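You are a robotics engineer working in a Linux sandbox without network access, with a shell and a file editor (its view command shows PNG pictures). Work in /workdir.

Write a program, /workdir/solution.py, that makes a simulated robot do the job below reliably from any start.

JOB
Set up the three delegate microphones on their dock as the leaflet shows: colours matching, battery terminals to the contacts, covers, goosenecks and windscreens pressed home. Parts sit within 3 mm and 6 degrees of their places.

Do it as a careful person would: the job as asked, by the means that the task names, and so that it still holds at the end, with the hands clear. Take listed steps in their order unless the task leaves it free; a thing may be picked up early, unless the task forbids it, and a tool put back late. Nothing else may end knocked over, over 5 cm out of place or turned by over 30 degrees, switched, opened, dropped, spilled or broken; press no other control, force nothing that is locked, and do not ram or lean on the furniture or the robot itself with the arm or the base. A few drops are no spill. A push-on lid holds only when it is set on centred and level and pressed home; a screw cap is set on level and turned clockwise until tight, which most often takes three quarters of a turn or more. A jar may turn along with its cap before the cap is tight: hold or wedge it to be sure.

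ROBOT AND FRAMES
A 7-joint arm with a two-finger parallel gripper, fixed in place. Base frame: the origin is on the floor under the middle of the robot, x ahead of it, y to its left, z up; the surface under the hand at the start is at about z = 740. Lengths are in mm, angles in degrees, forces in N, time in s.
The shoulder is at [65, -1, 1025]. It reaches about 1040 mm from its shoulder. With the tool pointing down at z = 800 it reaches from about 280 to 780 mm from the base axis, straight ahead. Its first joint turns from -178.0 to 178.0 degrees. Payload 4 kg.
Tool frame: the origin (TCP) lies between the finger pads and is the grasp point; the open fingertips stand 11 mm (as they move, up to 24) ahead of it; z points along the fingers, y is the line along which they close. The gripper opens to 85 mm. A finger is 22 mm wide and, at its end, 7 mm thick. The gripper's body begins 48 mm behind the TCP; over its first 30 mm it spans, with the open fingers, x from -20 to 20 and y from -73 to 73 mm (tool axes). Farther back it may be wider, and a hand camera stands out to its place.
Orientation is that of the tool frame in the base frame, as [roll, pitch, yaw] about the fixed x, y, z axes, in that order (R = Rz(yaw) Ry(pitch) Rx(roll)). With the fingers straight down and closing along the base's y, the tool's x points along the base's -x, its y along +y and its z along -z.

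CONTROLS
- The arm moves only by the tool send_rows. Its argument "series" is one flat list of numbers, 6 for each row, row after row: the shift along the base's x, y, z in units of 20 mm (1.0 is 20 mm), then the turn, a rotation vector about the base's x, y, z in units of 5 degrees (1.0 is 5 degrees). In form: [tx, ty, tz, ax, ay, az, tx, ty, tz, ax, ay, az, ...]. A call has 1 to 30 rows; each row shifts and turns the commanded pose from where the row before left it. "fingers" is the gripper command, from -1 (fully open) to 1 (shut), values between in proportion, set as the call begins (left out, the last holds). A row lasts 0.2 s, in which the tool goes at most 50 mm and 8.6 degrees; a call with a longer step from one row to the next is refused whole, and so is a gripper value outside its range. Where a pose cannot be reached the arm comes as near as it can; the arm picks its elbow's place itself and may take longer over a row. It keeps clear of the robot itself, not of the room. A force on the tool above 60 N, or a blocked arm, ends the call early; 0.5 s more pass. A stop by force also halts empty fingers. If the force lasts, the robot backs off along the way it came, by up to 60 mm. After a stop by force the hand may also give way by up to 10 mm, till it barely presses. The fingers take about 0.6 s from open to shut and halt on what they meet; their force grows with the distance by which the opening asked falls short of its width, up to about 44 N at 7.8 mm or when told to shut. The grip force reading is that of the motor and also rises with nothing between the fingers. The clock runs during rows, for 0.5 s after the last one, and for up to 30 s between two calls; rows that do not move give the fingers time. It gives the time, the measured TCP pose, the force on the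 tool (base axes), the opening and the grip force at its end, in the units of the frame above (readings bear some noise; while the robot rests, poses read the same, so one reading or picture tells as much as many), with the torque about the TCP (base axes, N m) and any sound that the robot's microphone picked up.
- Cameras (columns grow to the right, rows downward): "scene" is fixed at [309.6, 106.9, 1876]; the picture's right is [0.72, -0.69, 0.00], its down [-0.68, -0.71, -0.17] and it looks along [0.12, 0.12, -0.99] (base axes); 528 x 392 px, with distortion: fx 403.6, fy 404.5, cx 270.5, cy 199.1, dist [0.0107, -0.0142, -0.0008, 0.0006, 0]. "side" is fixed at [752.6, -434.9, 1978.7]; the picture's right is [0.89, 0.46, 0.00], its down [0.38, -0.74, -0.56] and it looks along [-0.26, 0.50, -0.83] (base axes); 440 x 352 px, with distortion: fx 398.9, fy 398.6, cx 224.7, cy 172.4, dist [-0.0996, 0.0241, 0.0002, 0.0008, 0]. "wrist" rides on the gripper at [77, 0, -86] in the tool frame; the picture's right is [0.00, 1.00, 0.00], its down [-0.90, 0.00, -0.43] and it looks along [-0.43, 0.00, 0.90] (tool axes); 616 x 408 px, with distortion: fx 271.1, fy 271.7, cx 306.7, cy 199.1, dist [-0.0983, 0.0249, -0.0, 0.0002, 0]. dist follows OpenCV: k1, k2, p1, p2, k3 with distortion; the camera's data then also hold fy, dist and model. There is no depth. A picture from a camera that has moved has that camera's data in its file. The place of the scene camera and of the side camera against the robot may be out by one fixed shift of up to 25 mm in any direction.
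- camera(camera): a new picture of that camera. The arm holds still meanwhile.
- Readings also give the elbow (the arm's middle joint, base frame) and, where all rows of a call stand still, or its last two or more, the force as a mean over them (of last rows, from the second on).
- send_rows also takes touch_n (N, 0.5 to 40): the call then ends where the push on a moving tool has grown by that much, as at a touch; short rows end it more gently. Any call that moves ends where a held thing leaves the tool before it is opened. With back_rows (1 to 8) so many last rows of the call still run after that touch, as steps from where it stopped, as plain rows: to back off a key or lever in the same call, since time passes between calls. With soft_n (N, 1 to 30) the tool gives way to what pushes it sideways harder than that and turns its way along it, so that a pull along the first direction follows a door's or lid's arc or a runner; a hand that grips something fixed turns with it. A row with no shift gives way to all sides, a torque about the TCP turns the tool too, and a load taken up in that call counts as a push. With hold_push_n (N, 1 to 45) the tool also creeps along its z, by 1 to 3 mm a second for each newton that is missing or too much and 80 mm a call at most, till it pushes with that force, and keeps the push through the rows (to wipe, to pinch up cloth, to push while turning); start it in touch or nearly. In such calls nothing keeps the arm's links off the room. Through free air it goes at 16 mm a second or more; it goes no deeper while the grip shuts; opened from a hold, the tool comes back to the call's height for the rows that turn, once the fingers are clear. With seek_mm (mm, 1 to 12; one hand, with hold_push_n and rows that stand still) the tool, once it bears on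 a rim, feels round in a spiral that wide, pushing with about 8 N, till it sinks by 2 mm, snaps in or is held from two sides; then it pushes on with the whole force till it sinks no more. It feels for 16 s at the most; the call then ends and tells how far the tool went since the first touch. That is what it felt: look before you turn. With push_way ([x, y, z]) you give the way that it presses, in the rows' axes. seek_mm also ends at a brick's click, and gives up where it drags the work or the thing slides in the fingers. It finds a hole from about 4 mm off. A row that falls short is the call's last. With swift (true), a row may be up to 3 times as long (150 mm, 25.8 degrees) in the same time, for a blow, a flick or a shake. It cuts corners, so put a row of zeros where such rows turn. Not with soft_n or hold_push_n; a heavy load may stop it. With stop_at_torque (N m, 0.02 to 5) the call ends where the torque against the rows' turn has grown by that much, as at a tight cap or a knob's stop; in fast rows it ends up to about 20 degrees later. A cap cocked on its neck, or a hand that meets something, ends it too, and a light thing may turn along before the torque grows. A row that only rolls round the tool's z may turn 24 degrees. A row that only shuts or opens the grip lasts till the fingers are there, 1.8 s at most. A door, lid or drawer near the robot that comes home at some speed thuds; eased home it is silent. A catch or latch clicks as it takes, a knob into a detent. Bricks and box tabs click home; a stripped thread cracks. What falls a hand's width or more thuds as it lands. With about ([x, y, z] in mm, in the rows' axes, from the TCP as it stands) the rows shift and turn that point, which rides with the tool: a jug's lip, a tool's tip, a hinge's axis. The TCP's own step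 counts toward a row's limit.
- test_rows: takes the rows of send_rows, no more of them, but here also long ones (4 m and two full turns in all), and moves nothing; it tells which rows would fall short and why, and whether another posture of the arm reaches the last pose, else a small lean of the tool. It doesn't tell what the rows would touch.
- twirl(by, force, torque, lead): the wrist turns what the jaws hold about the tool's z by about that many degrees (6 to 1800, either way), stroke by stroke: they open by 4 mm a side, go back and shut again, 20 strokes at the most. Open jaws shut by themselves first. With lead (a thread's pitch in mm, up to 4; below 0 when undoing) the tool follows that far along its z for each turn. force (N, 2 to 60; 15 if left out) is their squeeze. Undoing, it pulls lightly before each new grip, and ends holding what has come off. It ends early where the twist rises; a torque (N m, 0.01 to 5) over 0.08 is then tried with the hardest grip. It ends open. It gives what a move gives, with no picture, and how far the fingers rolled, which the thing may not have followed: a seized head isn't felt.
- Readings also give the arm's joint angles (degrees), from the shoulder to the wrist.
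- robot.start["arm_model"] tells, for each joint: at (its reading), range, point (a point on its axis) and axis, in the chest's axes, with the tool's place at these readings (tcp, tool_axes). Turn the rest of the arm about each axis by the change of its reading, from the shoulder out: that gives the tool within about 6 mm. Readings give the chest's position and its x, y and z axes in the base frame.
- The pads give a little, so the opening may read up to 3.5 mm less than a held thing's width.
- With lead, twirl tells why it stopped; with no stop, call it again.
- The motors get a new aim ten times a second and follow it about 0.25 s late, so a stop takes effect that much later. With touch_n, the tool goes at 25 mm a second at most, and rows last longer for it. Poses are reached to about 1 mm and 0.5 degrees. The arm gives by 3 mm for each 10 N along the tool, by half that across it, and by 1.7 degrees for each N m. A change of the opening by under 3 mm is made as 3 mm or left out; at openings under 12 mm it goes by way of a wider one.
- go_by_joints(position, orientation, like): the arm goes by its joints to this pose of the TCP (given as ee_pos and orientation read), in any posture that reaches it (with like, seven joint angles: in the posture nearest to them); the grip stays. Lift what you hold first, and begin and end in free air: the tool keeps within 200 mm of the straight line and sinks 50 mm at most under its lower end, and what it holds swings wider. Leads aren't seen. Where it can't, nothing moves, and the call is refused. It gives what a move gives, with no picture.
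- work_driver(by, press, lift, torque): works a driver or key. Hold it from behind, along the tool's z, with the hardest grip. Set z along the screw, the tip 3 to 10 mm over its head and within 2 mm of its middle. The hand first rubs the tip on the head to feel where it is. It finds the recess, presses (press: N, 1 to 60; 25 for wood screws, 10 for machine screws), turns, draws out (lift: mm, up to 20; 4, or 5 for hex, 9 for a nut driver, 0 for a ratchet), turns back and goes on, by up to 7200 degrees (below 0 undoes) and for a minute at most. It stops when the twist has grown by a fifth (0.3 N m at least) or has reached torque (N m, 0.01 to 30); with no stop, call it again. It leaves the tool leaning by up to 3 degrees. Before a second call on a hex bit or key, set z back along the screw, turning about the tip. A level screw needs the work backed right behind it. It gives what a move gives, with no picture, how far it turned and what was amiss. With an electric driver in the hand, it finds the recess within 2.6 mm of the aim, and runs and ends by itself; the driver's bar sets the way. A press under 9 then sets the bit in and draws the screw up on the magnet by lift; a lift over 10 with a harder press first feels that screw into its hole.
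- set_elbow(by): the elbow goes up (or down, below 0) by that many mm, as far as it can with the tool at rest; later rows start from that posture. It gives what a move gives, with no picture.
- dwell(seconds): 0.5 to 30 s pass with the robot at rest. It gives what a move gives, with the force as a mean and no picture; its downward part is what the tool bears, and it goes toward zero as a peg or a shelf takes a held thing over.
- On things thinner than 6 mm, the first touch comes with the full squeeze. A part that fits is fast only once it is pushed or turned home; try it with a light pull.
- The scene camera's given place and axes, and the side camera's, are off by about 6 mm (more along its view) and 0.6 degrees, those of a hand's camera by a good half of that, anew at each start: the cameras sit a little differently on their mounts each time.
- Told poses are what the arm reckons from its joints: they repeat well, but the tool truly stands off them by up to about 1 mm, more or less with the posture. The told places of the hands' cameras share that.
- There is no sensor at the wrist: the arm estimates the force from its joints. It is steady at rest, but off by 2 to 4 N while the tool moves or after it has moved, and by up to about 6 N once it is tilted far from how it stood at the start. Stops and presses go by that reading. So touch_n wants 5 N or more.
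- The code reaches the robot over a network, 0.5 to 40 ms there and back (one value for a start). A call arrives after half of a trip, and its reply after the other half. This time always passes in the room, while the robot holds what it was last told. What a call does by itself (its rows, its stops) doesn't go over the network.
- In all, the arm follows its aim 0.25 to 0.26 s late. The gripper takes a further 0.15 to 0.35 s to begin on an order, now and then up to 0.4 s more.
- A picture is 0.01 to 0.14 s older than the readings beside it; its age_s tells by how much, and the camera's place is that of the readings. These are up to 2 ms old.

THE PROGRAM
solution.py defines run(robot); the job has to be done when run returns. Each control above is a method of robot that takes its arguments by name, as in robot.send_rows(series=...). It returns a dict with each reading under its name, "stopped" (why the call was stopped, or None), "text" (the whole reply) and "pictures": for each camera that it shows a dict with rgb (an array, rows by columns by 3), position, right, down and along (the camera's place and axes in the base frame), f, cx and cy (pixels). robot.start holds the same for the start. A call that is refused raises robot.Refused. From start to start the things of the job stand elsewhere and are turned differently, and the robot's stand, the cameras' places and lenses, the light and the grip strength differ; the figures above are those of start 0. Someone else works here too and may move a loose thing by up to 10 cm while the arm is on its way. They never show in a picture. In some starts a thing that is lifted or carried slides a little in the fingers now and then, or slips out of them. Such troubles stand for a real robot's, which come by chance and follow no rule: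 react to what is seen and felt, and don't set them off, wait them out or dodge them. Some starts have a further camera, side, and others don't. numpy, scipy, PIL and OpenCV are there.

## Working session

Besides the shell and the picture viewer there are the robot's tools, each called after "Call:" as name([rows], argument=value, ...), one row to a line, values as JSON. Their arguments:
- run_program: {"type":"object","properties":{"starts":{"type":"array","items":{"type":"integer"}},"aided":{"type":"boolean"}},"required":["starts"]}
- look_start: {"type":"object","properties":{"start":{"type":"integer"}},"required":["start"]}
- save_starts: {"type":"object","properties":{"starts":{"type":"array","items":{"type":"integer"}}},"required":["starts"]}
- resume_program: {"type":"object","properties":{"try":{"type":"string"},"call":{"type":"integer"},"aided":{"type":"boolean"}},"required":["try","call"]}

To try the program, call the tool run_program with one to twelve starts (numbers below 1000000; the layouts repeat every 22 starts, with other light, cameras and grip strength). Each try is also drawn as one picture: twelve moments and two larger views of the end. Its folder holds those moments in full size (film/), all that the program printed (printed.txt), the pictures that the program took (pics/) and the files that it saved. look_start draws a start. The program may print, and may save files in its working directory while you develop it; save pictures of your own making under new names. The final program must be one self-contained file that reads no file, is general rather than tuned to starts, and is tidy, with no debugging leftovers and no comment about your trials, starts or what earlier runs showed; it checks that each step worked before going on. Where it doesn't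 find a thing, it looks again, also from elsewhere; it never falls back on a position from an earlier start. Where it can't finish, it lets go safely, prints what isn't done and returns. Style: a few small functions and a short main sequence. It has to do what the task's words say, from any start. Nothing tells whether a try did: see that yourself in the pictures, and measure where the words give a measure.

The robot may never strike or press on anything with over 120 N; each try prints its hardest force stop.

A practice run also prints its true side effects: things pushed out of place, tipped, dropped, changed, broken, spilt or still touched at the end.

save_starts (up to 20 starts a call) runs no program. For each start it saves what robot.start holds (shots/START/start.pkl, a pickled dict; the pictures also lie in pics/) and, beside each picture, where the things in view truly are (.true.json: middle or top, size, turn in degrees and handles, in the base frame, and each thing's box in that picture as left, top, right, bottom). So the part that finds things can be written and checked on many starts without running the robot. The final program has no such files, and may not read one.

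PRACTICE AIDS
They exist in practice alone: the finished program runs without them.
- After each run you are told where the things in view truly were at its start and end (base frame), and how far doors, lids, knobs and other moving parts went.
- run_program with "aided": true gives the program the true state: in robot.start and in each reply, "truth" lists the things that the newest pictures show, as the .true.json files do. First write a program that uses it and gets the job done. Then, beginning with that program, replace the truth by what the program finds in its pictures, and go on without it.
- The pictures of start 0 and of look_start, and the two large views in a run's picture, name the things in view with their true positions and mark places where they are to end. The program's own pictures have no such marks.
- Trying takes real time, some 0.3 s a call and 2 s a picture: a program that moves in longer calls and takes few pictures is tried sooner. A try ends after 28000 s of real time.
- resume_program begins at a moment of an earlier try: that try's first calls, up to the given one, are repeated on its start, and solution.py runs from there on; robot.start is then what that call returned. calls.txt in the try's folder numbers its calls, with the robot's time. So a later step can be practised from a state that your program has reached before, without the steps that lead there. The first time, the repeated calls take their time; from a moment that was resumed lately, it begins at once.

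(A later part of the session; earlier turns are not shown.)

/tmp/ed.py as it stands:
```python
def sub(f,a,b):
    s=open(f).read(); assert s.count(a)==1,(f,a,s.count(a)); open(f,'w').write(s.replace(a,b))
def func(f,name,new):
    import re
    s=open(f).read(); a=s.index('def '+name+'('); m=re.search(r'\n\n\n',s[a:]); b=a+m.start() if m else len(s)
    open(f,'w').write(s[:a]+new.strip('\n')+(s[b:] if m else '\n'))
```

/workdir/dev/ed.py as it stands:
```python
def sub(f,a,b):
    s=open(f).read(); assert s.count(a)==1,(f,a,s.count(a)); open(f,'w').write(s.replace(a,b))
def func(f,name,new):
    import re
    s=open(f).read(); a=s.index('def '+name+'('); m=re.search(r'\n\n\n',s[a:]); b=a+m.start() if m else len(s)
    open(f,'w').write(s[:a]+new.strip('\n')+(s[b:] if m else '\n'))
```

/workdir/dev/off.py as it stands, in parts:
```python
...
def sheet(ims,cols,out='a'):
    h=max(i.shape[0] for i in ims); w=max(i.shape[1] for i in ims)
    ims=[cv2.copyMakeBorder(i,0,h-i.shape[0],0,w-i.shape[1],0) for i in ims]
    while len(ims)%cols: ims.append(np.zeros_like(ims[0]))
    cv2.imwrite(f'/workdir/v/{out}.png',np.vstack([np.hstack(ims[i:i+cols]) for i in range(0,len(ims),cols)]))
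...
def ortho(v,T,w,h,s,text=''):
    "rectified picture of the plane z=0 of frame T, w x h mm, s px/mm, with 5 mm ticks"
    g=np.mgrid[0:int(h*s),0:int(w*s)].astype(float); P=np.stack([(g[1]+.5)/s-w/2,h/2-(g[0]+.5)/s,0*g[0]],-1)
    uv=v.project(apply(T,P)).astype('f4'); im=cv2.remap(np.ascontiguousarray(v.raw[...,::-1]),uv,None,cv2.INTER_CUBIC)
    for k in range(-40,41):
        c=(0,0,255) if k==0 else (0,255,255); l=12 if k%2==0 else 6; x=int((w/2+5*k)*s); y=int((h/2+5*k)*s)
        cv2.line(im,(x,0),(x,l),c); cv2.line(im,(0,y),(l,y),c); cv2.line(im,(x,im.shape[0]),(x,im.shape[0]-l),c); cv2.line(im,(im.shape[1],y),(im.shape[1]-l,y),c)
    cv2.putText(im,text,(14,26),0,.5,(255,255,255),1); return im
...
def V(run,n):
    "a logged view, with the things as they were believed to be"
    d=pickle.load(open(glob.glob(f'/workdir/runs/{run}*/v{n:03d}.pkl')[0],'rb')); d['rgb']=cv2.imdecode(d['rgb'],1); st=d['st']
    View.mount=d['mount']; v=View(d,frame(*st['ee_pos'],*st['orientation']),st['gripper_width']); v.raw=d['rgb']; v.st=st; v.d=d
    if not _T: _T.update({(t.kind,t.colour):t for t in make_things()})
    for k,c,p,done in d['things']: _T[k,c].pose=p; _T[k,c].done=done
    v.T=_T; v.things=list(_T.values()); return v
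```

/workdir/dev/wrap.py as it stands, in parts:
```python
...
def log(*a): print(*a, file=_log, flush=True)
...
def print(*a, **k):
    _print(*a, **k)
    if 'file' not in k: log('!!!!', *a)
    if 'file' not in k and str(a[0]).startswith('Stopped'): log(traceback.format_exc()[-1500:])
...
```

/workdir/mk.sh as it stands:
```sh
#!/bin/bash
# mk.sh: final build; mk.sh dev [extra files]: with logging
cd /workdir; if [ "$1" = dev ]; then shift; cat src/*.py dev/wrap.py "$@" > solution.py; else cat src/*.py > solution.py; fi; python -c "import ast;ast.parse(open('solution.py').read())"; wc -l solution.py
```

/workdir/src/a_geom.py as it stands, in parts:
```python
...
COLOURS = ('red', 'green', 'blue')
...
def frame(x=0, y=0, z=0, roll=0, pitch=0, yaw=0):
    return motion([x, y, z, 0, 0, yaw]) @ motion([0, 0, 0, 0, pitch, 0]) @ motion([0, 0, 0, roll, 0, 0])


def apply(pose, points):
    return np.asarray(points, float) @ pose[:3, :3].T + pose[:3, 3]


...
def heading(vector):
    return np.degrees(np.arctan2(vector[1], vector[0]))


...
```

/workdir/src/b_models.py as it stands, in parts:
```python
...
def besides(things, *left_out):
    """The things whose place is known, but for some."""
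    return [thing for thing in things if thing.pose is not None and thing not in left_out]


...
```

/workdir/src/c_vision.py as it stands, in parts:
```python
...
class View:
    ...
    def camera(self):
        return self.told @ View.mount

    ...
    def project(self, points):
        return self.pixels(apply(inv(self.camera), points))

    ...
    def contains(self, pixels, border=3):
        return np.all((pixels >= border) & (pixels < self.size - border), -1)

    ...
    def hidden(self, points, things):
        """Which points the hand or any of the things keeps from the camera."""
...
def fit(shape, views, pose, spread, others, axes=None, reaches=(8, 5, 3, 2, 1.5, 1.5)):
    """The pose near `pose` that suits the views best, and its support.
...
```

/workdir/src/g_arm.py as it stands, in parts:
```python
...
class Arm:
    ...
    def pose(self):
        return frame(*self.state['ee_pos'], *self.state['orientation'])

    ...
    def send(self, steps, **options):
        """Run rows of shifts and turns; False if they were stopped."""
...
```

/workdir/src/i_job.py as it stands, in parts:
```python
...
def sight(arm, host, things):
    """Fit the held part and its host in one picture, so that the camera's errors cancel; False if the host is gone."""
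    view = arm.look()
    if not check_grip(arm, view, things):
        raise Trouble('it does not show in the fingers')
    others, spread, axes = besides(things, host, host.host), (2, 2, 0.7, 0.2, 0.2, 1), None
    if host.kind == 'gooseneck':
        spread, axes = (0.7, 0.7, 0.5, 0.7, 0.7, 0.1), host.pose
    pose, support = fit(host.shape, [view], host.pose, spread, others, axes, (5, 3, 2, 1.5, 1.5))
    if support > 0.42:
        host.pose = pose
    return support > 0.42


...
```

View /workdir/v/a.png

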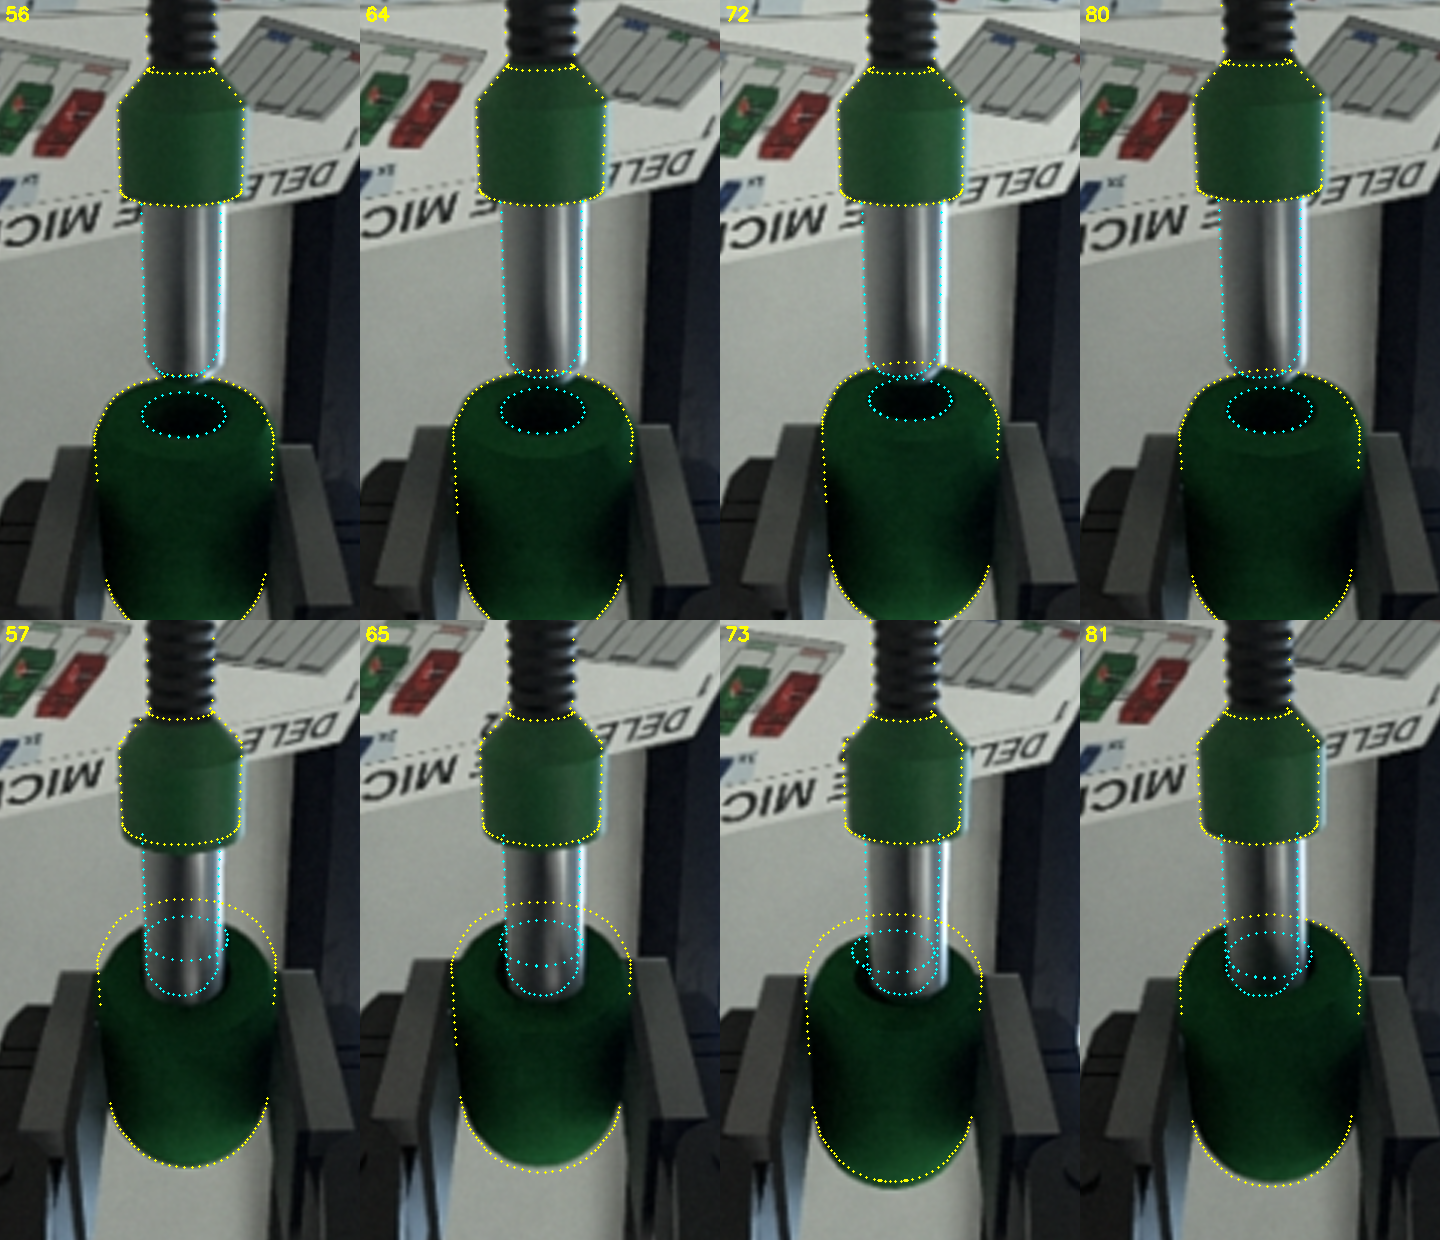

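```bash
cd /workdir; cat > dev/x5.py <<'EOF'
exec(open('/workdir/dev/off.py').read())
import re
END={3313:[(612,383),(681,319)],3316:[(482,505),(533,427)],4400:[(470,357),(538,290)],4401:[(501,384),(561,311)],4402:[(563,147),(563,51)],4403:[(500,15),(516,-78)],4404:[(561,-11),(572,-106)],4405:[(289,349),(361,411)],4406:[(450,438),(514,367)],4407:[(613,-119),(595,-212)],4408:[(481,387),(554,328)],4409:[(510,386),(571,312)]}
VAR={'now':(.7,.7,.5,.7,.7,.1),'a':(1,1,.5,.1,.1,.1),'b':(.5,.5,.3,.05,.05,.1),'c':(1,1,.15,.05,.05,.1),'d':(.3,.3,.3,.02,.02,.1),'e':(2,2,.05,.02,.02,.1)}
rows=[]
for f in sorted(glob.glob('/workdir/runs/0*/log.txt')):
    run=f.split('/')[-2]
    if run<'015': continue
    seen=set()
    for m in re.finditer(r'LOOK v(\d+)\n  GRIP windscreen \((\w+)\) True.*\n  HOST True.*\n(?:  #\d+ send.*\n)*  #\d+ LOOK v(\d+)\n  GRIP windscreen.*\n  HOST True',open(f).read()):
        c=m[2]
        if c=='blue' or c in seen: continue
        seen.add(c); v2=V(run,int(m[3])); v1=V(run,int(m[1])); host=v1.T['gooseneck',c]; T=v1.d['truth']
        if T: cs=[np.array(t['centre'])[:2] for t in T if 'goose' in t['name']]
        elif run[:3]=='042': cs=np.array(END[int(run.split('start')[1])])
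        else: continue
        if not len(cs): continue
        true=min(cs,key=lambda x:norm(x-host.pose[:2,3]))
        if norm(true-host.pose[:2,3])>8: continue
        z=v1.tool[:2,2]/norm(v1.tool[:2,2]); y=np.array([-z[1],z[0]]); others=besides(v1.things,host,host.host); row=[]
        def err(p): e=apply(p,[0,0,163])[:2]-true; return [e@z,e@y]
        row.append(err(host.pose))
        for sp in VAR.values():
            p=host.pose
            for v in (v1,v2): p,s=fit(host.shape,[v],p,sp,others,p,(5,3,2,1.5,1.5))
            row.append(err(p))
        rows.append(row)
        if abs(row[1][0])>1.5: print(run,c,np.array(row)[:,0])
R=np.array(rows); print(len(R),['prior']+list(VAR))
for k,n in ((0,'depth'),(1,'side')): print(n,'mean',R[...,k].mean(0),'sd',R[...,k].std(0),'max',np.abs(R[...,k]-R[...,k].mean(0)).max(0))
EOF
OMP_NUM_THREADS=1 python dev/x5.py
```

```text
028_start54 green [-0.03 -2.39 -1.71 -0.55 -1.6  -0.12 -2.11]
028_start57 red [1.   2.15 1.8  1.39 1.29 1.17 0.7 ]
028_start57 green [1.04 2.28 1.83 1.3  1.09 1.09 0.54]
042_start3313 green [0.99 3.78 1.22 1.27 2.5  1.09 5.33]
042_start4405 green [0.64 1.95 1.25 0.88 1.81 0.73 2.24]
042_start4407 red [-0.36  2.07  1.19  0.33  0.79 -0.32  0.78]
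45 ['prior', 'now', 'a', 'b', 'c', 'd', 'e']
depth mean [0.09 0.15 0.12 0.14 0.4  0.12 0.8 ] sd [0.81 1.14 0.8  0.71 0.88 0.74 1.28] max [2.12 3.63 1.82 1.79 2.1  2.03 4.53]
side mean [0.28 0.25 0.31 0.34 0.31 0.41 0.32] sd [0.75 0.74 0.73 0.76 0.74 0.75 0.75] max [1.79 1.75 1.78 1.86 1.89 1.93 1.97]
```

```bash
cd /workdir; sed -e "s/^VAR=.*/VAR={'f':(.6,.6,.4,.05,.05,.1),'level':(.6,.6,.4,.05,.05,.1001),'g':(.7,.7,.5,.02,.02,.1001)}/" -e "s/            p=host.pose$/            p=host.pose if sp[5]==.1 else frame(*host.pose[:3,3])/" dev/x5.py > dev/x6.py; OMP_NUM_THREADS=1 python dev/x6.py; grep -h -E "^!!!!" runs/042*/log.txt | sort | uniq -c; for r in 4407 4409; do grep -B12 -A14 "did not close" runs/042_start$r/log.txt | cut -c1-200 | grep -v "LOOK"; done
```

```text
028_start49 green [2.21 1.74 1.39 1.25]
028_start57 red [1.   1.51 1.6  1.67]
45 ['prior', 'f', 'level', 'g']
depth mean [0.09 0.14 0.15 0.12] sd [0.81 0.72 0.67 0.69] max [2.12 1.6  1.45 1.55]
side mean [0.28 0.31 0.28 0.28] sd [0.75 0.72 0.73 0.73] max [1.79 1.81 1.79 1.78]
     12 !!!! All three microphones are set up.
      1 !!!! battery (blue): it slipped in the fingers
      2 !!!! battery (blue): the fingers did not close on it
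      1 !!!! plate (green): it slipped in the fingers
      2 !!!! unit (blue): it slipped in the fingers
      1 !!!! unit (red): it is not where it was
      3 !!!! windscreen (green): it does not go in
  HEIGHT battery (green) 0.3
  HOME battery (green) True 
===== battery (blue) call 149 cpu 114
PLAN battery (blue) cost 1.3 unit (blue) axis 0 (0, -1, 8.8) open 46.4 tool [338.1, -428.4, 771.1, -180.0, 0.0, 167.3] -> [529.9, -295.9, 799.0, 179.9, -0.1, -9.5]
  #150 send n1 d[0.0, 0.0, 0.0] {'fingers': -0.09176470588235297} t321.8 p[547.2, -203.0, 853.5][-180.0, 0.0, -14.7] F[0.6, -1.1, 0.1] w46.4/0.1 q[-40, 44, -30, 84, 24, 58, -11]  
  #151 send n30 d[-125.5, -165.6, -11.6] {} t328.3 p[421.7, -369.2, 842.9][-180.0, 0.1, -133.8] F[-0.3, 0.0, 2.6] w46.4/0.0 q[-45, 40, 1, 88, -1, 52, -87]  
  #152 send n16 d[-83.6, -59.8, -5.8] {} t332.0 p[337.9, -428.5, 836.8][179.9, 0.2, 167.0] F[0.7, -1.8, -0.4] w46.4/0.0 q[-47, 40, 17, 91, -14, 51, -124]  
  RECOG battery (blue) True 0.90 moved [-0.3, -0.8, -0.0, 0.0, 0.0, 0.8]
  #154 send n1 d[-0.1, -0.7, -0.7] {} t332.8 p[337.8, -429.5, 835.5][179.8, -0.3, 168.1] F[-1.3, 1.0, 0.8] w46.4/0.1 q[-47, 41, 17, 90, -14, 52, -124]  
  #155 send n13 d[0.0, 0.3, -64.4] {'touch_n': 10} t335.9 p[338.0, -428.7, 770.2][-179.7, 0.1, 168.0] F[0.0, -1.2, 1.7] w46.4/0.0 q[-48, 46, 14, 93, -15, 42, -122]  
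  #156 send n1 d[0.0, 0.0, 0.0] {'fingers': 1.0} t337.2 p[338.2, -428.8, 771.2][-179.7, 0.1, 168.1] F[0.5, -0.2, 0.8] w0.0/35.2 q[-48, 46, 14, 93, -15, 42, -122]  
!!!! battery (blue): the fingers did not close on it
  #157 send n1 d[0.0, 0.0, 0.0] {'fingers': 0.7411764705882353} t338.3 p[338.2, -428.8, 771.2][-179.7, 0.1, 168.1] F[0.4, -0.2, 0.8] w10.8/0.0 q[-48, 46, 14, 93, -15, 42, -122]  
  #158 send n5 d[-0.0, 0.1, 65.0] {} t339.8 p[338.6, -428.7, 836.0][-179.7, 0.1, 168.1] F[0.3, 0.9, -0.1] w10.8/0.0 q[-47, 40, 16, 91, -14, 51, -124]  
  #159 send n1 d[0.0, 0.0, 0.0] {'fingers': -1.0} t341.5 p[338.5, -428.9, 835.8][-179.7, 0.1, 168.1] F[0.2, 1.0, -0.2] w85.2/0.1 q[-47, 40, 16, 91, -14, 51, -124]  
RELOCATE battery (blue) [336.9, -429.0, 739.8, -0.0, -0.0, 78.1]
  #160 send n9 d[-37.8, -9.3, 91.2] {} t343.9 p[300.4, -438.4, 927.0][179.7, 0.2, -167.0] F[-1.2, -1.3, 1.2] w85.2/0.1 q[-55, 32, 11, 86, -7, 63, -100]  
  #162 send n20 d[29.2, 23.2, 3.9] {} t348.4 p[330.0, -414.5, 930.4][-179.9, -20.1, -57.1] F[-0.5, -0.4, 1.0] w85.2/0.1 q[-70, 21, -16, 109, 12, 31, -11]  
  #164 send n20 d[32.4, 16.3, -3.4] {} t353.0 p[362.3, -398.2, 926.7][-179.7, 0.1, 53.2] F[-1.9, -0.2, 0.1] w85.2/0.0 q[-79, 40, -45, 84, 30, 68, 82]  
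  #165 set_ n0 d[0.0, 0.0, 0.0] {'by': 200} t354.6 p[362.1, -398.2, 926.9][-179.7, 0.2, 53.2] F[-1.3, -0.1, -0.6] w85.2/0.1 q[-66, 34, -22, 85, 14, 64, 95]  
  CAND battery (blue) ['0.94/0.79 [287, -471, 740, 0, 0, 82]', '0.94/0.79 [287, -471, 740, 0, 0, 82]', '0.90/0.81 [287, -471, 757, -178, -1, -98]'] cpu 126
  RECOG windscreen (red) True 0.61 moved [-0.4, -0.3, -0.2, -0.0, 0.0, -1.7]
  RELOCATED True [287.1, -471.4, 739.7, -0.0, 0.0, 81.8]
  HOME battery (green) True 
===== battery (blue) call 144 cpu 113
PLAN battery (blue) cost 1.1 unit (blue) axis 0 (0, -1, 8.8) open 46.4 tool [192.5, 354.9, 771.2, -180.0, 0.0, -160.4] -> [593.8, 207.9, 798.9, -179.9, -0.0, 40.5]
  #145 send n1 d[0.0, 0.0, 0.0] {'fingers': -0.09176470588235297} t299.1 p[532.9, 279.9, 853.2][179.6, -0.1, 44.8] F[-1.5, -1.1, 0.3] w46.4/0.1 q[24, 43, -11, 80, 9, 57, 7]  
  #146 send n30 d[-285.8, 82.1, -14.0] {} t305.6 p[247.1, 362.7, 838.9][-179.6, 0.2, 172.6] F[-0.9, -0.6, 1.1] w46.4/0.1 q[33, 38, -44, 109, 36, 48, 76]  
  #147 send n8 d[-54.6, -7.1, -3.0] {} t308.0 p[193.3, 354.9, 836.4][-179.6, 0.3, -160.1] F[-0.5, 0.3, -0.3] w46.4/0.0 q[35, 38, -51, 115, 42, 47, 89]  
  #148 set_ n0 d[0.0, 0.0, 0.0] {'by': 200} t309.7 p[193.0, 355.0, 836.4][-179.6, 0.3, -160.1] F[-2.2, 0.1, -0.4] w46.4/0.1 q[54, 29, -21, 116, 18, 38, 113]  
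  RECOG battery (blue) True 0.86 moved [-0.1, 0.3, -0.1, -0.0, -0.0, -0.9]
  #150 send n1 d[-0.6, 0.2, -0.2] {} t310.6 p[193.0, 355.2, 836.6][179.8, -0.2, -161.2] F[-1.7, -0.5, 0.1] w46.4/0.1 q[53, 29, -22, 116, 17, 38, 113]  
  #151 send n14 d[-0.6, -0.0, -65.4] {'touch_n': 10} t313.9 p[192.4, 355.0, 770.1][-179.9, -0.1, -161.6] F[-1.0, 0.4, 0.7] w46.4/0.1 q[58, 38, -16, 119, 22, 27, 107]  
  #152 send n1 d[0.0, 0.0, 0.0] {'fingers': 1.0} t315.5 p[192.4, 354.9, 770.1][-179.9, -0.1, -161.6] F[-1.0, 0.4, 0.6] w0.0/35.5 q[58, 38, -16, 119, 22, 27, 107]  
!!!! battery (blue): the fingers did not close on it
  #153 send n1 d[0.0, 0.0, 0.0] {'fingers': 0.7411764705882353} t316.6 p[192.4, 354.9, 770.1][-179.9, -0.1, -161.6] F[-0.9, 0.6, 0.7] w10.8/0.0 q[58, 38, -16, 119, 22, 27, 107]  
  #154 send n5 d[0.0, 0.1, 65.0] {} t318.2 p[192.8, 355.4, 835.3][-179.9, -0.1, -161.6] F[-0.8, 1.5, -0.6] w10.8/0.0 q[54, 29, -21, 116, 17, 38, 113]  
  #155 send n1 d[0.0, 0.0, 0.0] {'fingers': -1.0} t319.7 p[192.9, 355.6, 835.3][-179.9, -0.1, -161.6] F[-0.7, 1.5, -0.5] w85.2/0.2 q[54, 30, -21, 116, 17, 38, 113]  
RELOCATE battery (blue) [191.5, 354.9, 739.9, -0.0, 0.0, 108.7]
  #156 send n8 d[-38.6, 0.3, 91.7] {} t321.8 p[153.3, 355.9, 926.9][-179.9, 0.1, 179.5] F[-0.1, -0.4, 0.5] w85.2/0.0 q[58, 18, -22, 111, 8, 53, 96]  
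  #158 send n19 d[34.1, -16.3, 4.0] {} t326.2 p[188.3, 340.0, 931.6][180.0, -19.9, 69.3] F[-2.2, -1.7, -1.5] w85.2/0.0 q[65, 5, -4, 130, 1, 25, -1]  
  #160 send n19 d[34.8, -9.9, -4.6] {} t330.6 p[223.0, 329.7, 926.6][179.7, -0.1, -40.5] F[-0.6, -1.7, 1.5] w85.2/0.1 q[77, 17, 17, 112, -6, 53, -97]  
  CAND battery (blue) ['0.81/0.69 [148, 406, 740, 0, 0, 108]', '0.81/0.69 [148, 406, 740, 0, 0, 108]', '0.78/0.75 [148, 406, 756, 178, 5, -71]'] cpu 124
  RELOCATED True [147.7, 405.8, 739.7, -0.0, -0.0, 108.4]
PLAN battery (blue) cost 0.9 unit (blue) axis 0 (0, -1, 8.8) open 46.4 tool [148.6, 406.1, 771.0, 180.0, 0.0, -161.6] -> [593.8, 207.9, 798.9, -179.9, -0.0, 40.5]
  #162 send n1 d[0.0, 0.0, 0.0] {'fingers': -0.09176470588235297} t343.3 p[223.0, 329.8, 926.6][179.8, -0.1, -40.4] F[-0.7, -1.7, 1.6] w46.4/0.2 q[77, 17, 17, 112, -6, 53, -97]  
```

```bash
cd /workdir; cat > /tmp/e7.py <<'EOF'
exec(open('dev/ed.py').read())
sub('src/i_job.py','''    others, spread, axes = besides(things, host, host.host), (2, 2, 0.7, 0.2, 0.2, 1), None
    if host.kind == 'gooseneck':
        spread, axes = (0.7, 0.7, 0.5, 0.7, 0.7, 0.1), host.pose
    pose, support = fit(host.shape, [view], host.pose, spread, others, axes, (5, 3, 2, 1.5, 1.5))
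''','''    others, guess, spread = besides(things, host, host.host), host.pose, (2, 2, 0.7, 0.2, 0.2, 1)
    if host.kind == 'gooseneck':  # it stands upright, and one picture hardly tells how far off it is
        guess, spread = frame(*guess[:3, 3], yaw=heading(guess[:3, 0])), (0.6, 0.6, 0.4, 0.05, 0.05, 0.1)
    pose, support = fit(host.shape, [view], guess, spread, others, reaches=(5, 3, 2, 1.5, 1.5))
''')
EOF
python /tmp/e7.py
cat > dev/x7.py <<'EOF'
exec(open('/workdir/dev/off.py').read())
import re
ims={1:[],-1:[]}
for run in ('042_start4402','042_start4405','042_start4404'):
    n=len(glob.glob(f'/workdir/runs/{run}/v*.pkl')); best={}
    for k in range(20,n+1):
        v=V(run,k)
        for c in COLOURS:
            p=v.T['plate',c]
            if v.d['held'] and v.d['held'][0]=='plate': continue
            e=apply(inv(p.pose),v.camera[:3,3])-[0,0,30]; q=abs(e[1])/norm(e)**2
            if v.contains(v.project(apply(p.pose,[[-24,0,44],[24,0,20]]))).all() and not v.hidden(apply(p.pose,[[-15,0,30],[15,0,30]]),besides(v.things,p)).any():
                key=(c,int(np.sign(e[1])))
                if q>best.get(key,(0,))[0]: best[key]=(q,ortho(v,p.pose@frame(z=25,roll=90,yaw=0 if e[1]<0 else 180),56,48,3.2,f'{run[-4:]} {k} {key[1]}'))
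    for (c,s),(q,im) in sorted(best.items()): ims[s].append(im)
m=max(map(len,ims.values()))
sheet(ims[-1]+[0*ims[-1][0]]*(m-len(ims[-1]))+ims[1],m)
EOF
OMP_NUM_THREADS=1 python dev/x7.py
```

```text
(no output)
```

View /workdir/v/a.png

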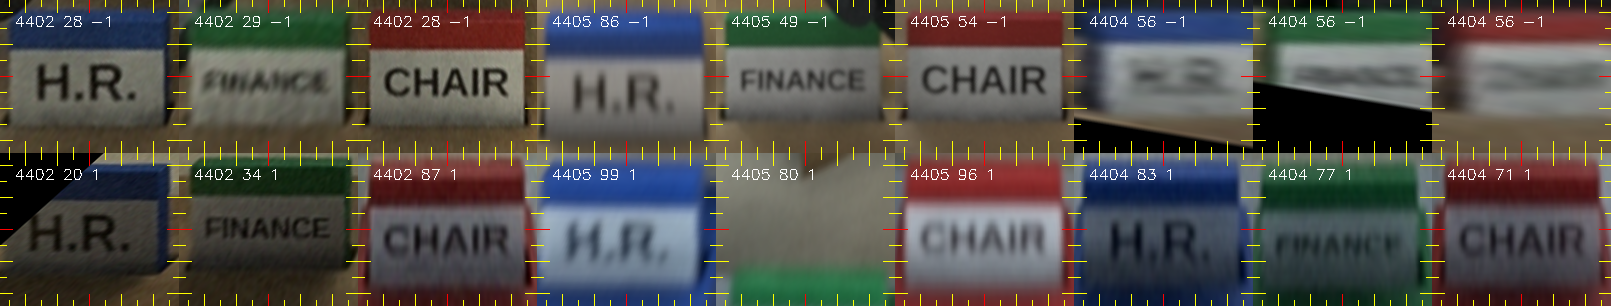

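```bash
cd /workdir; ./mk.sh dev; awk 'length>120' src/*.py
```

```text
1769 solution.py
```

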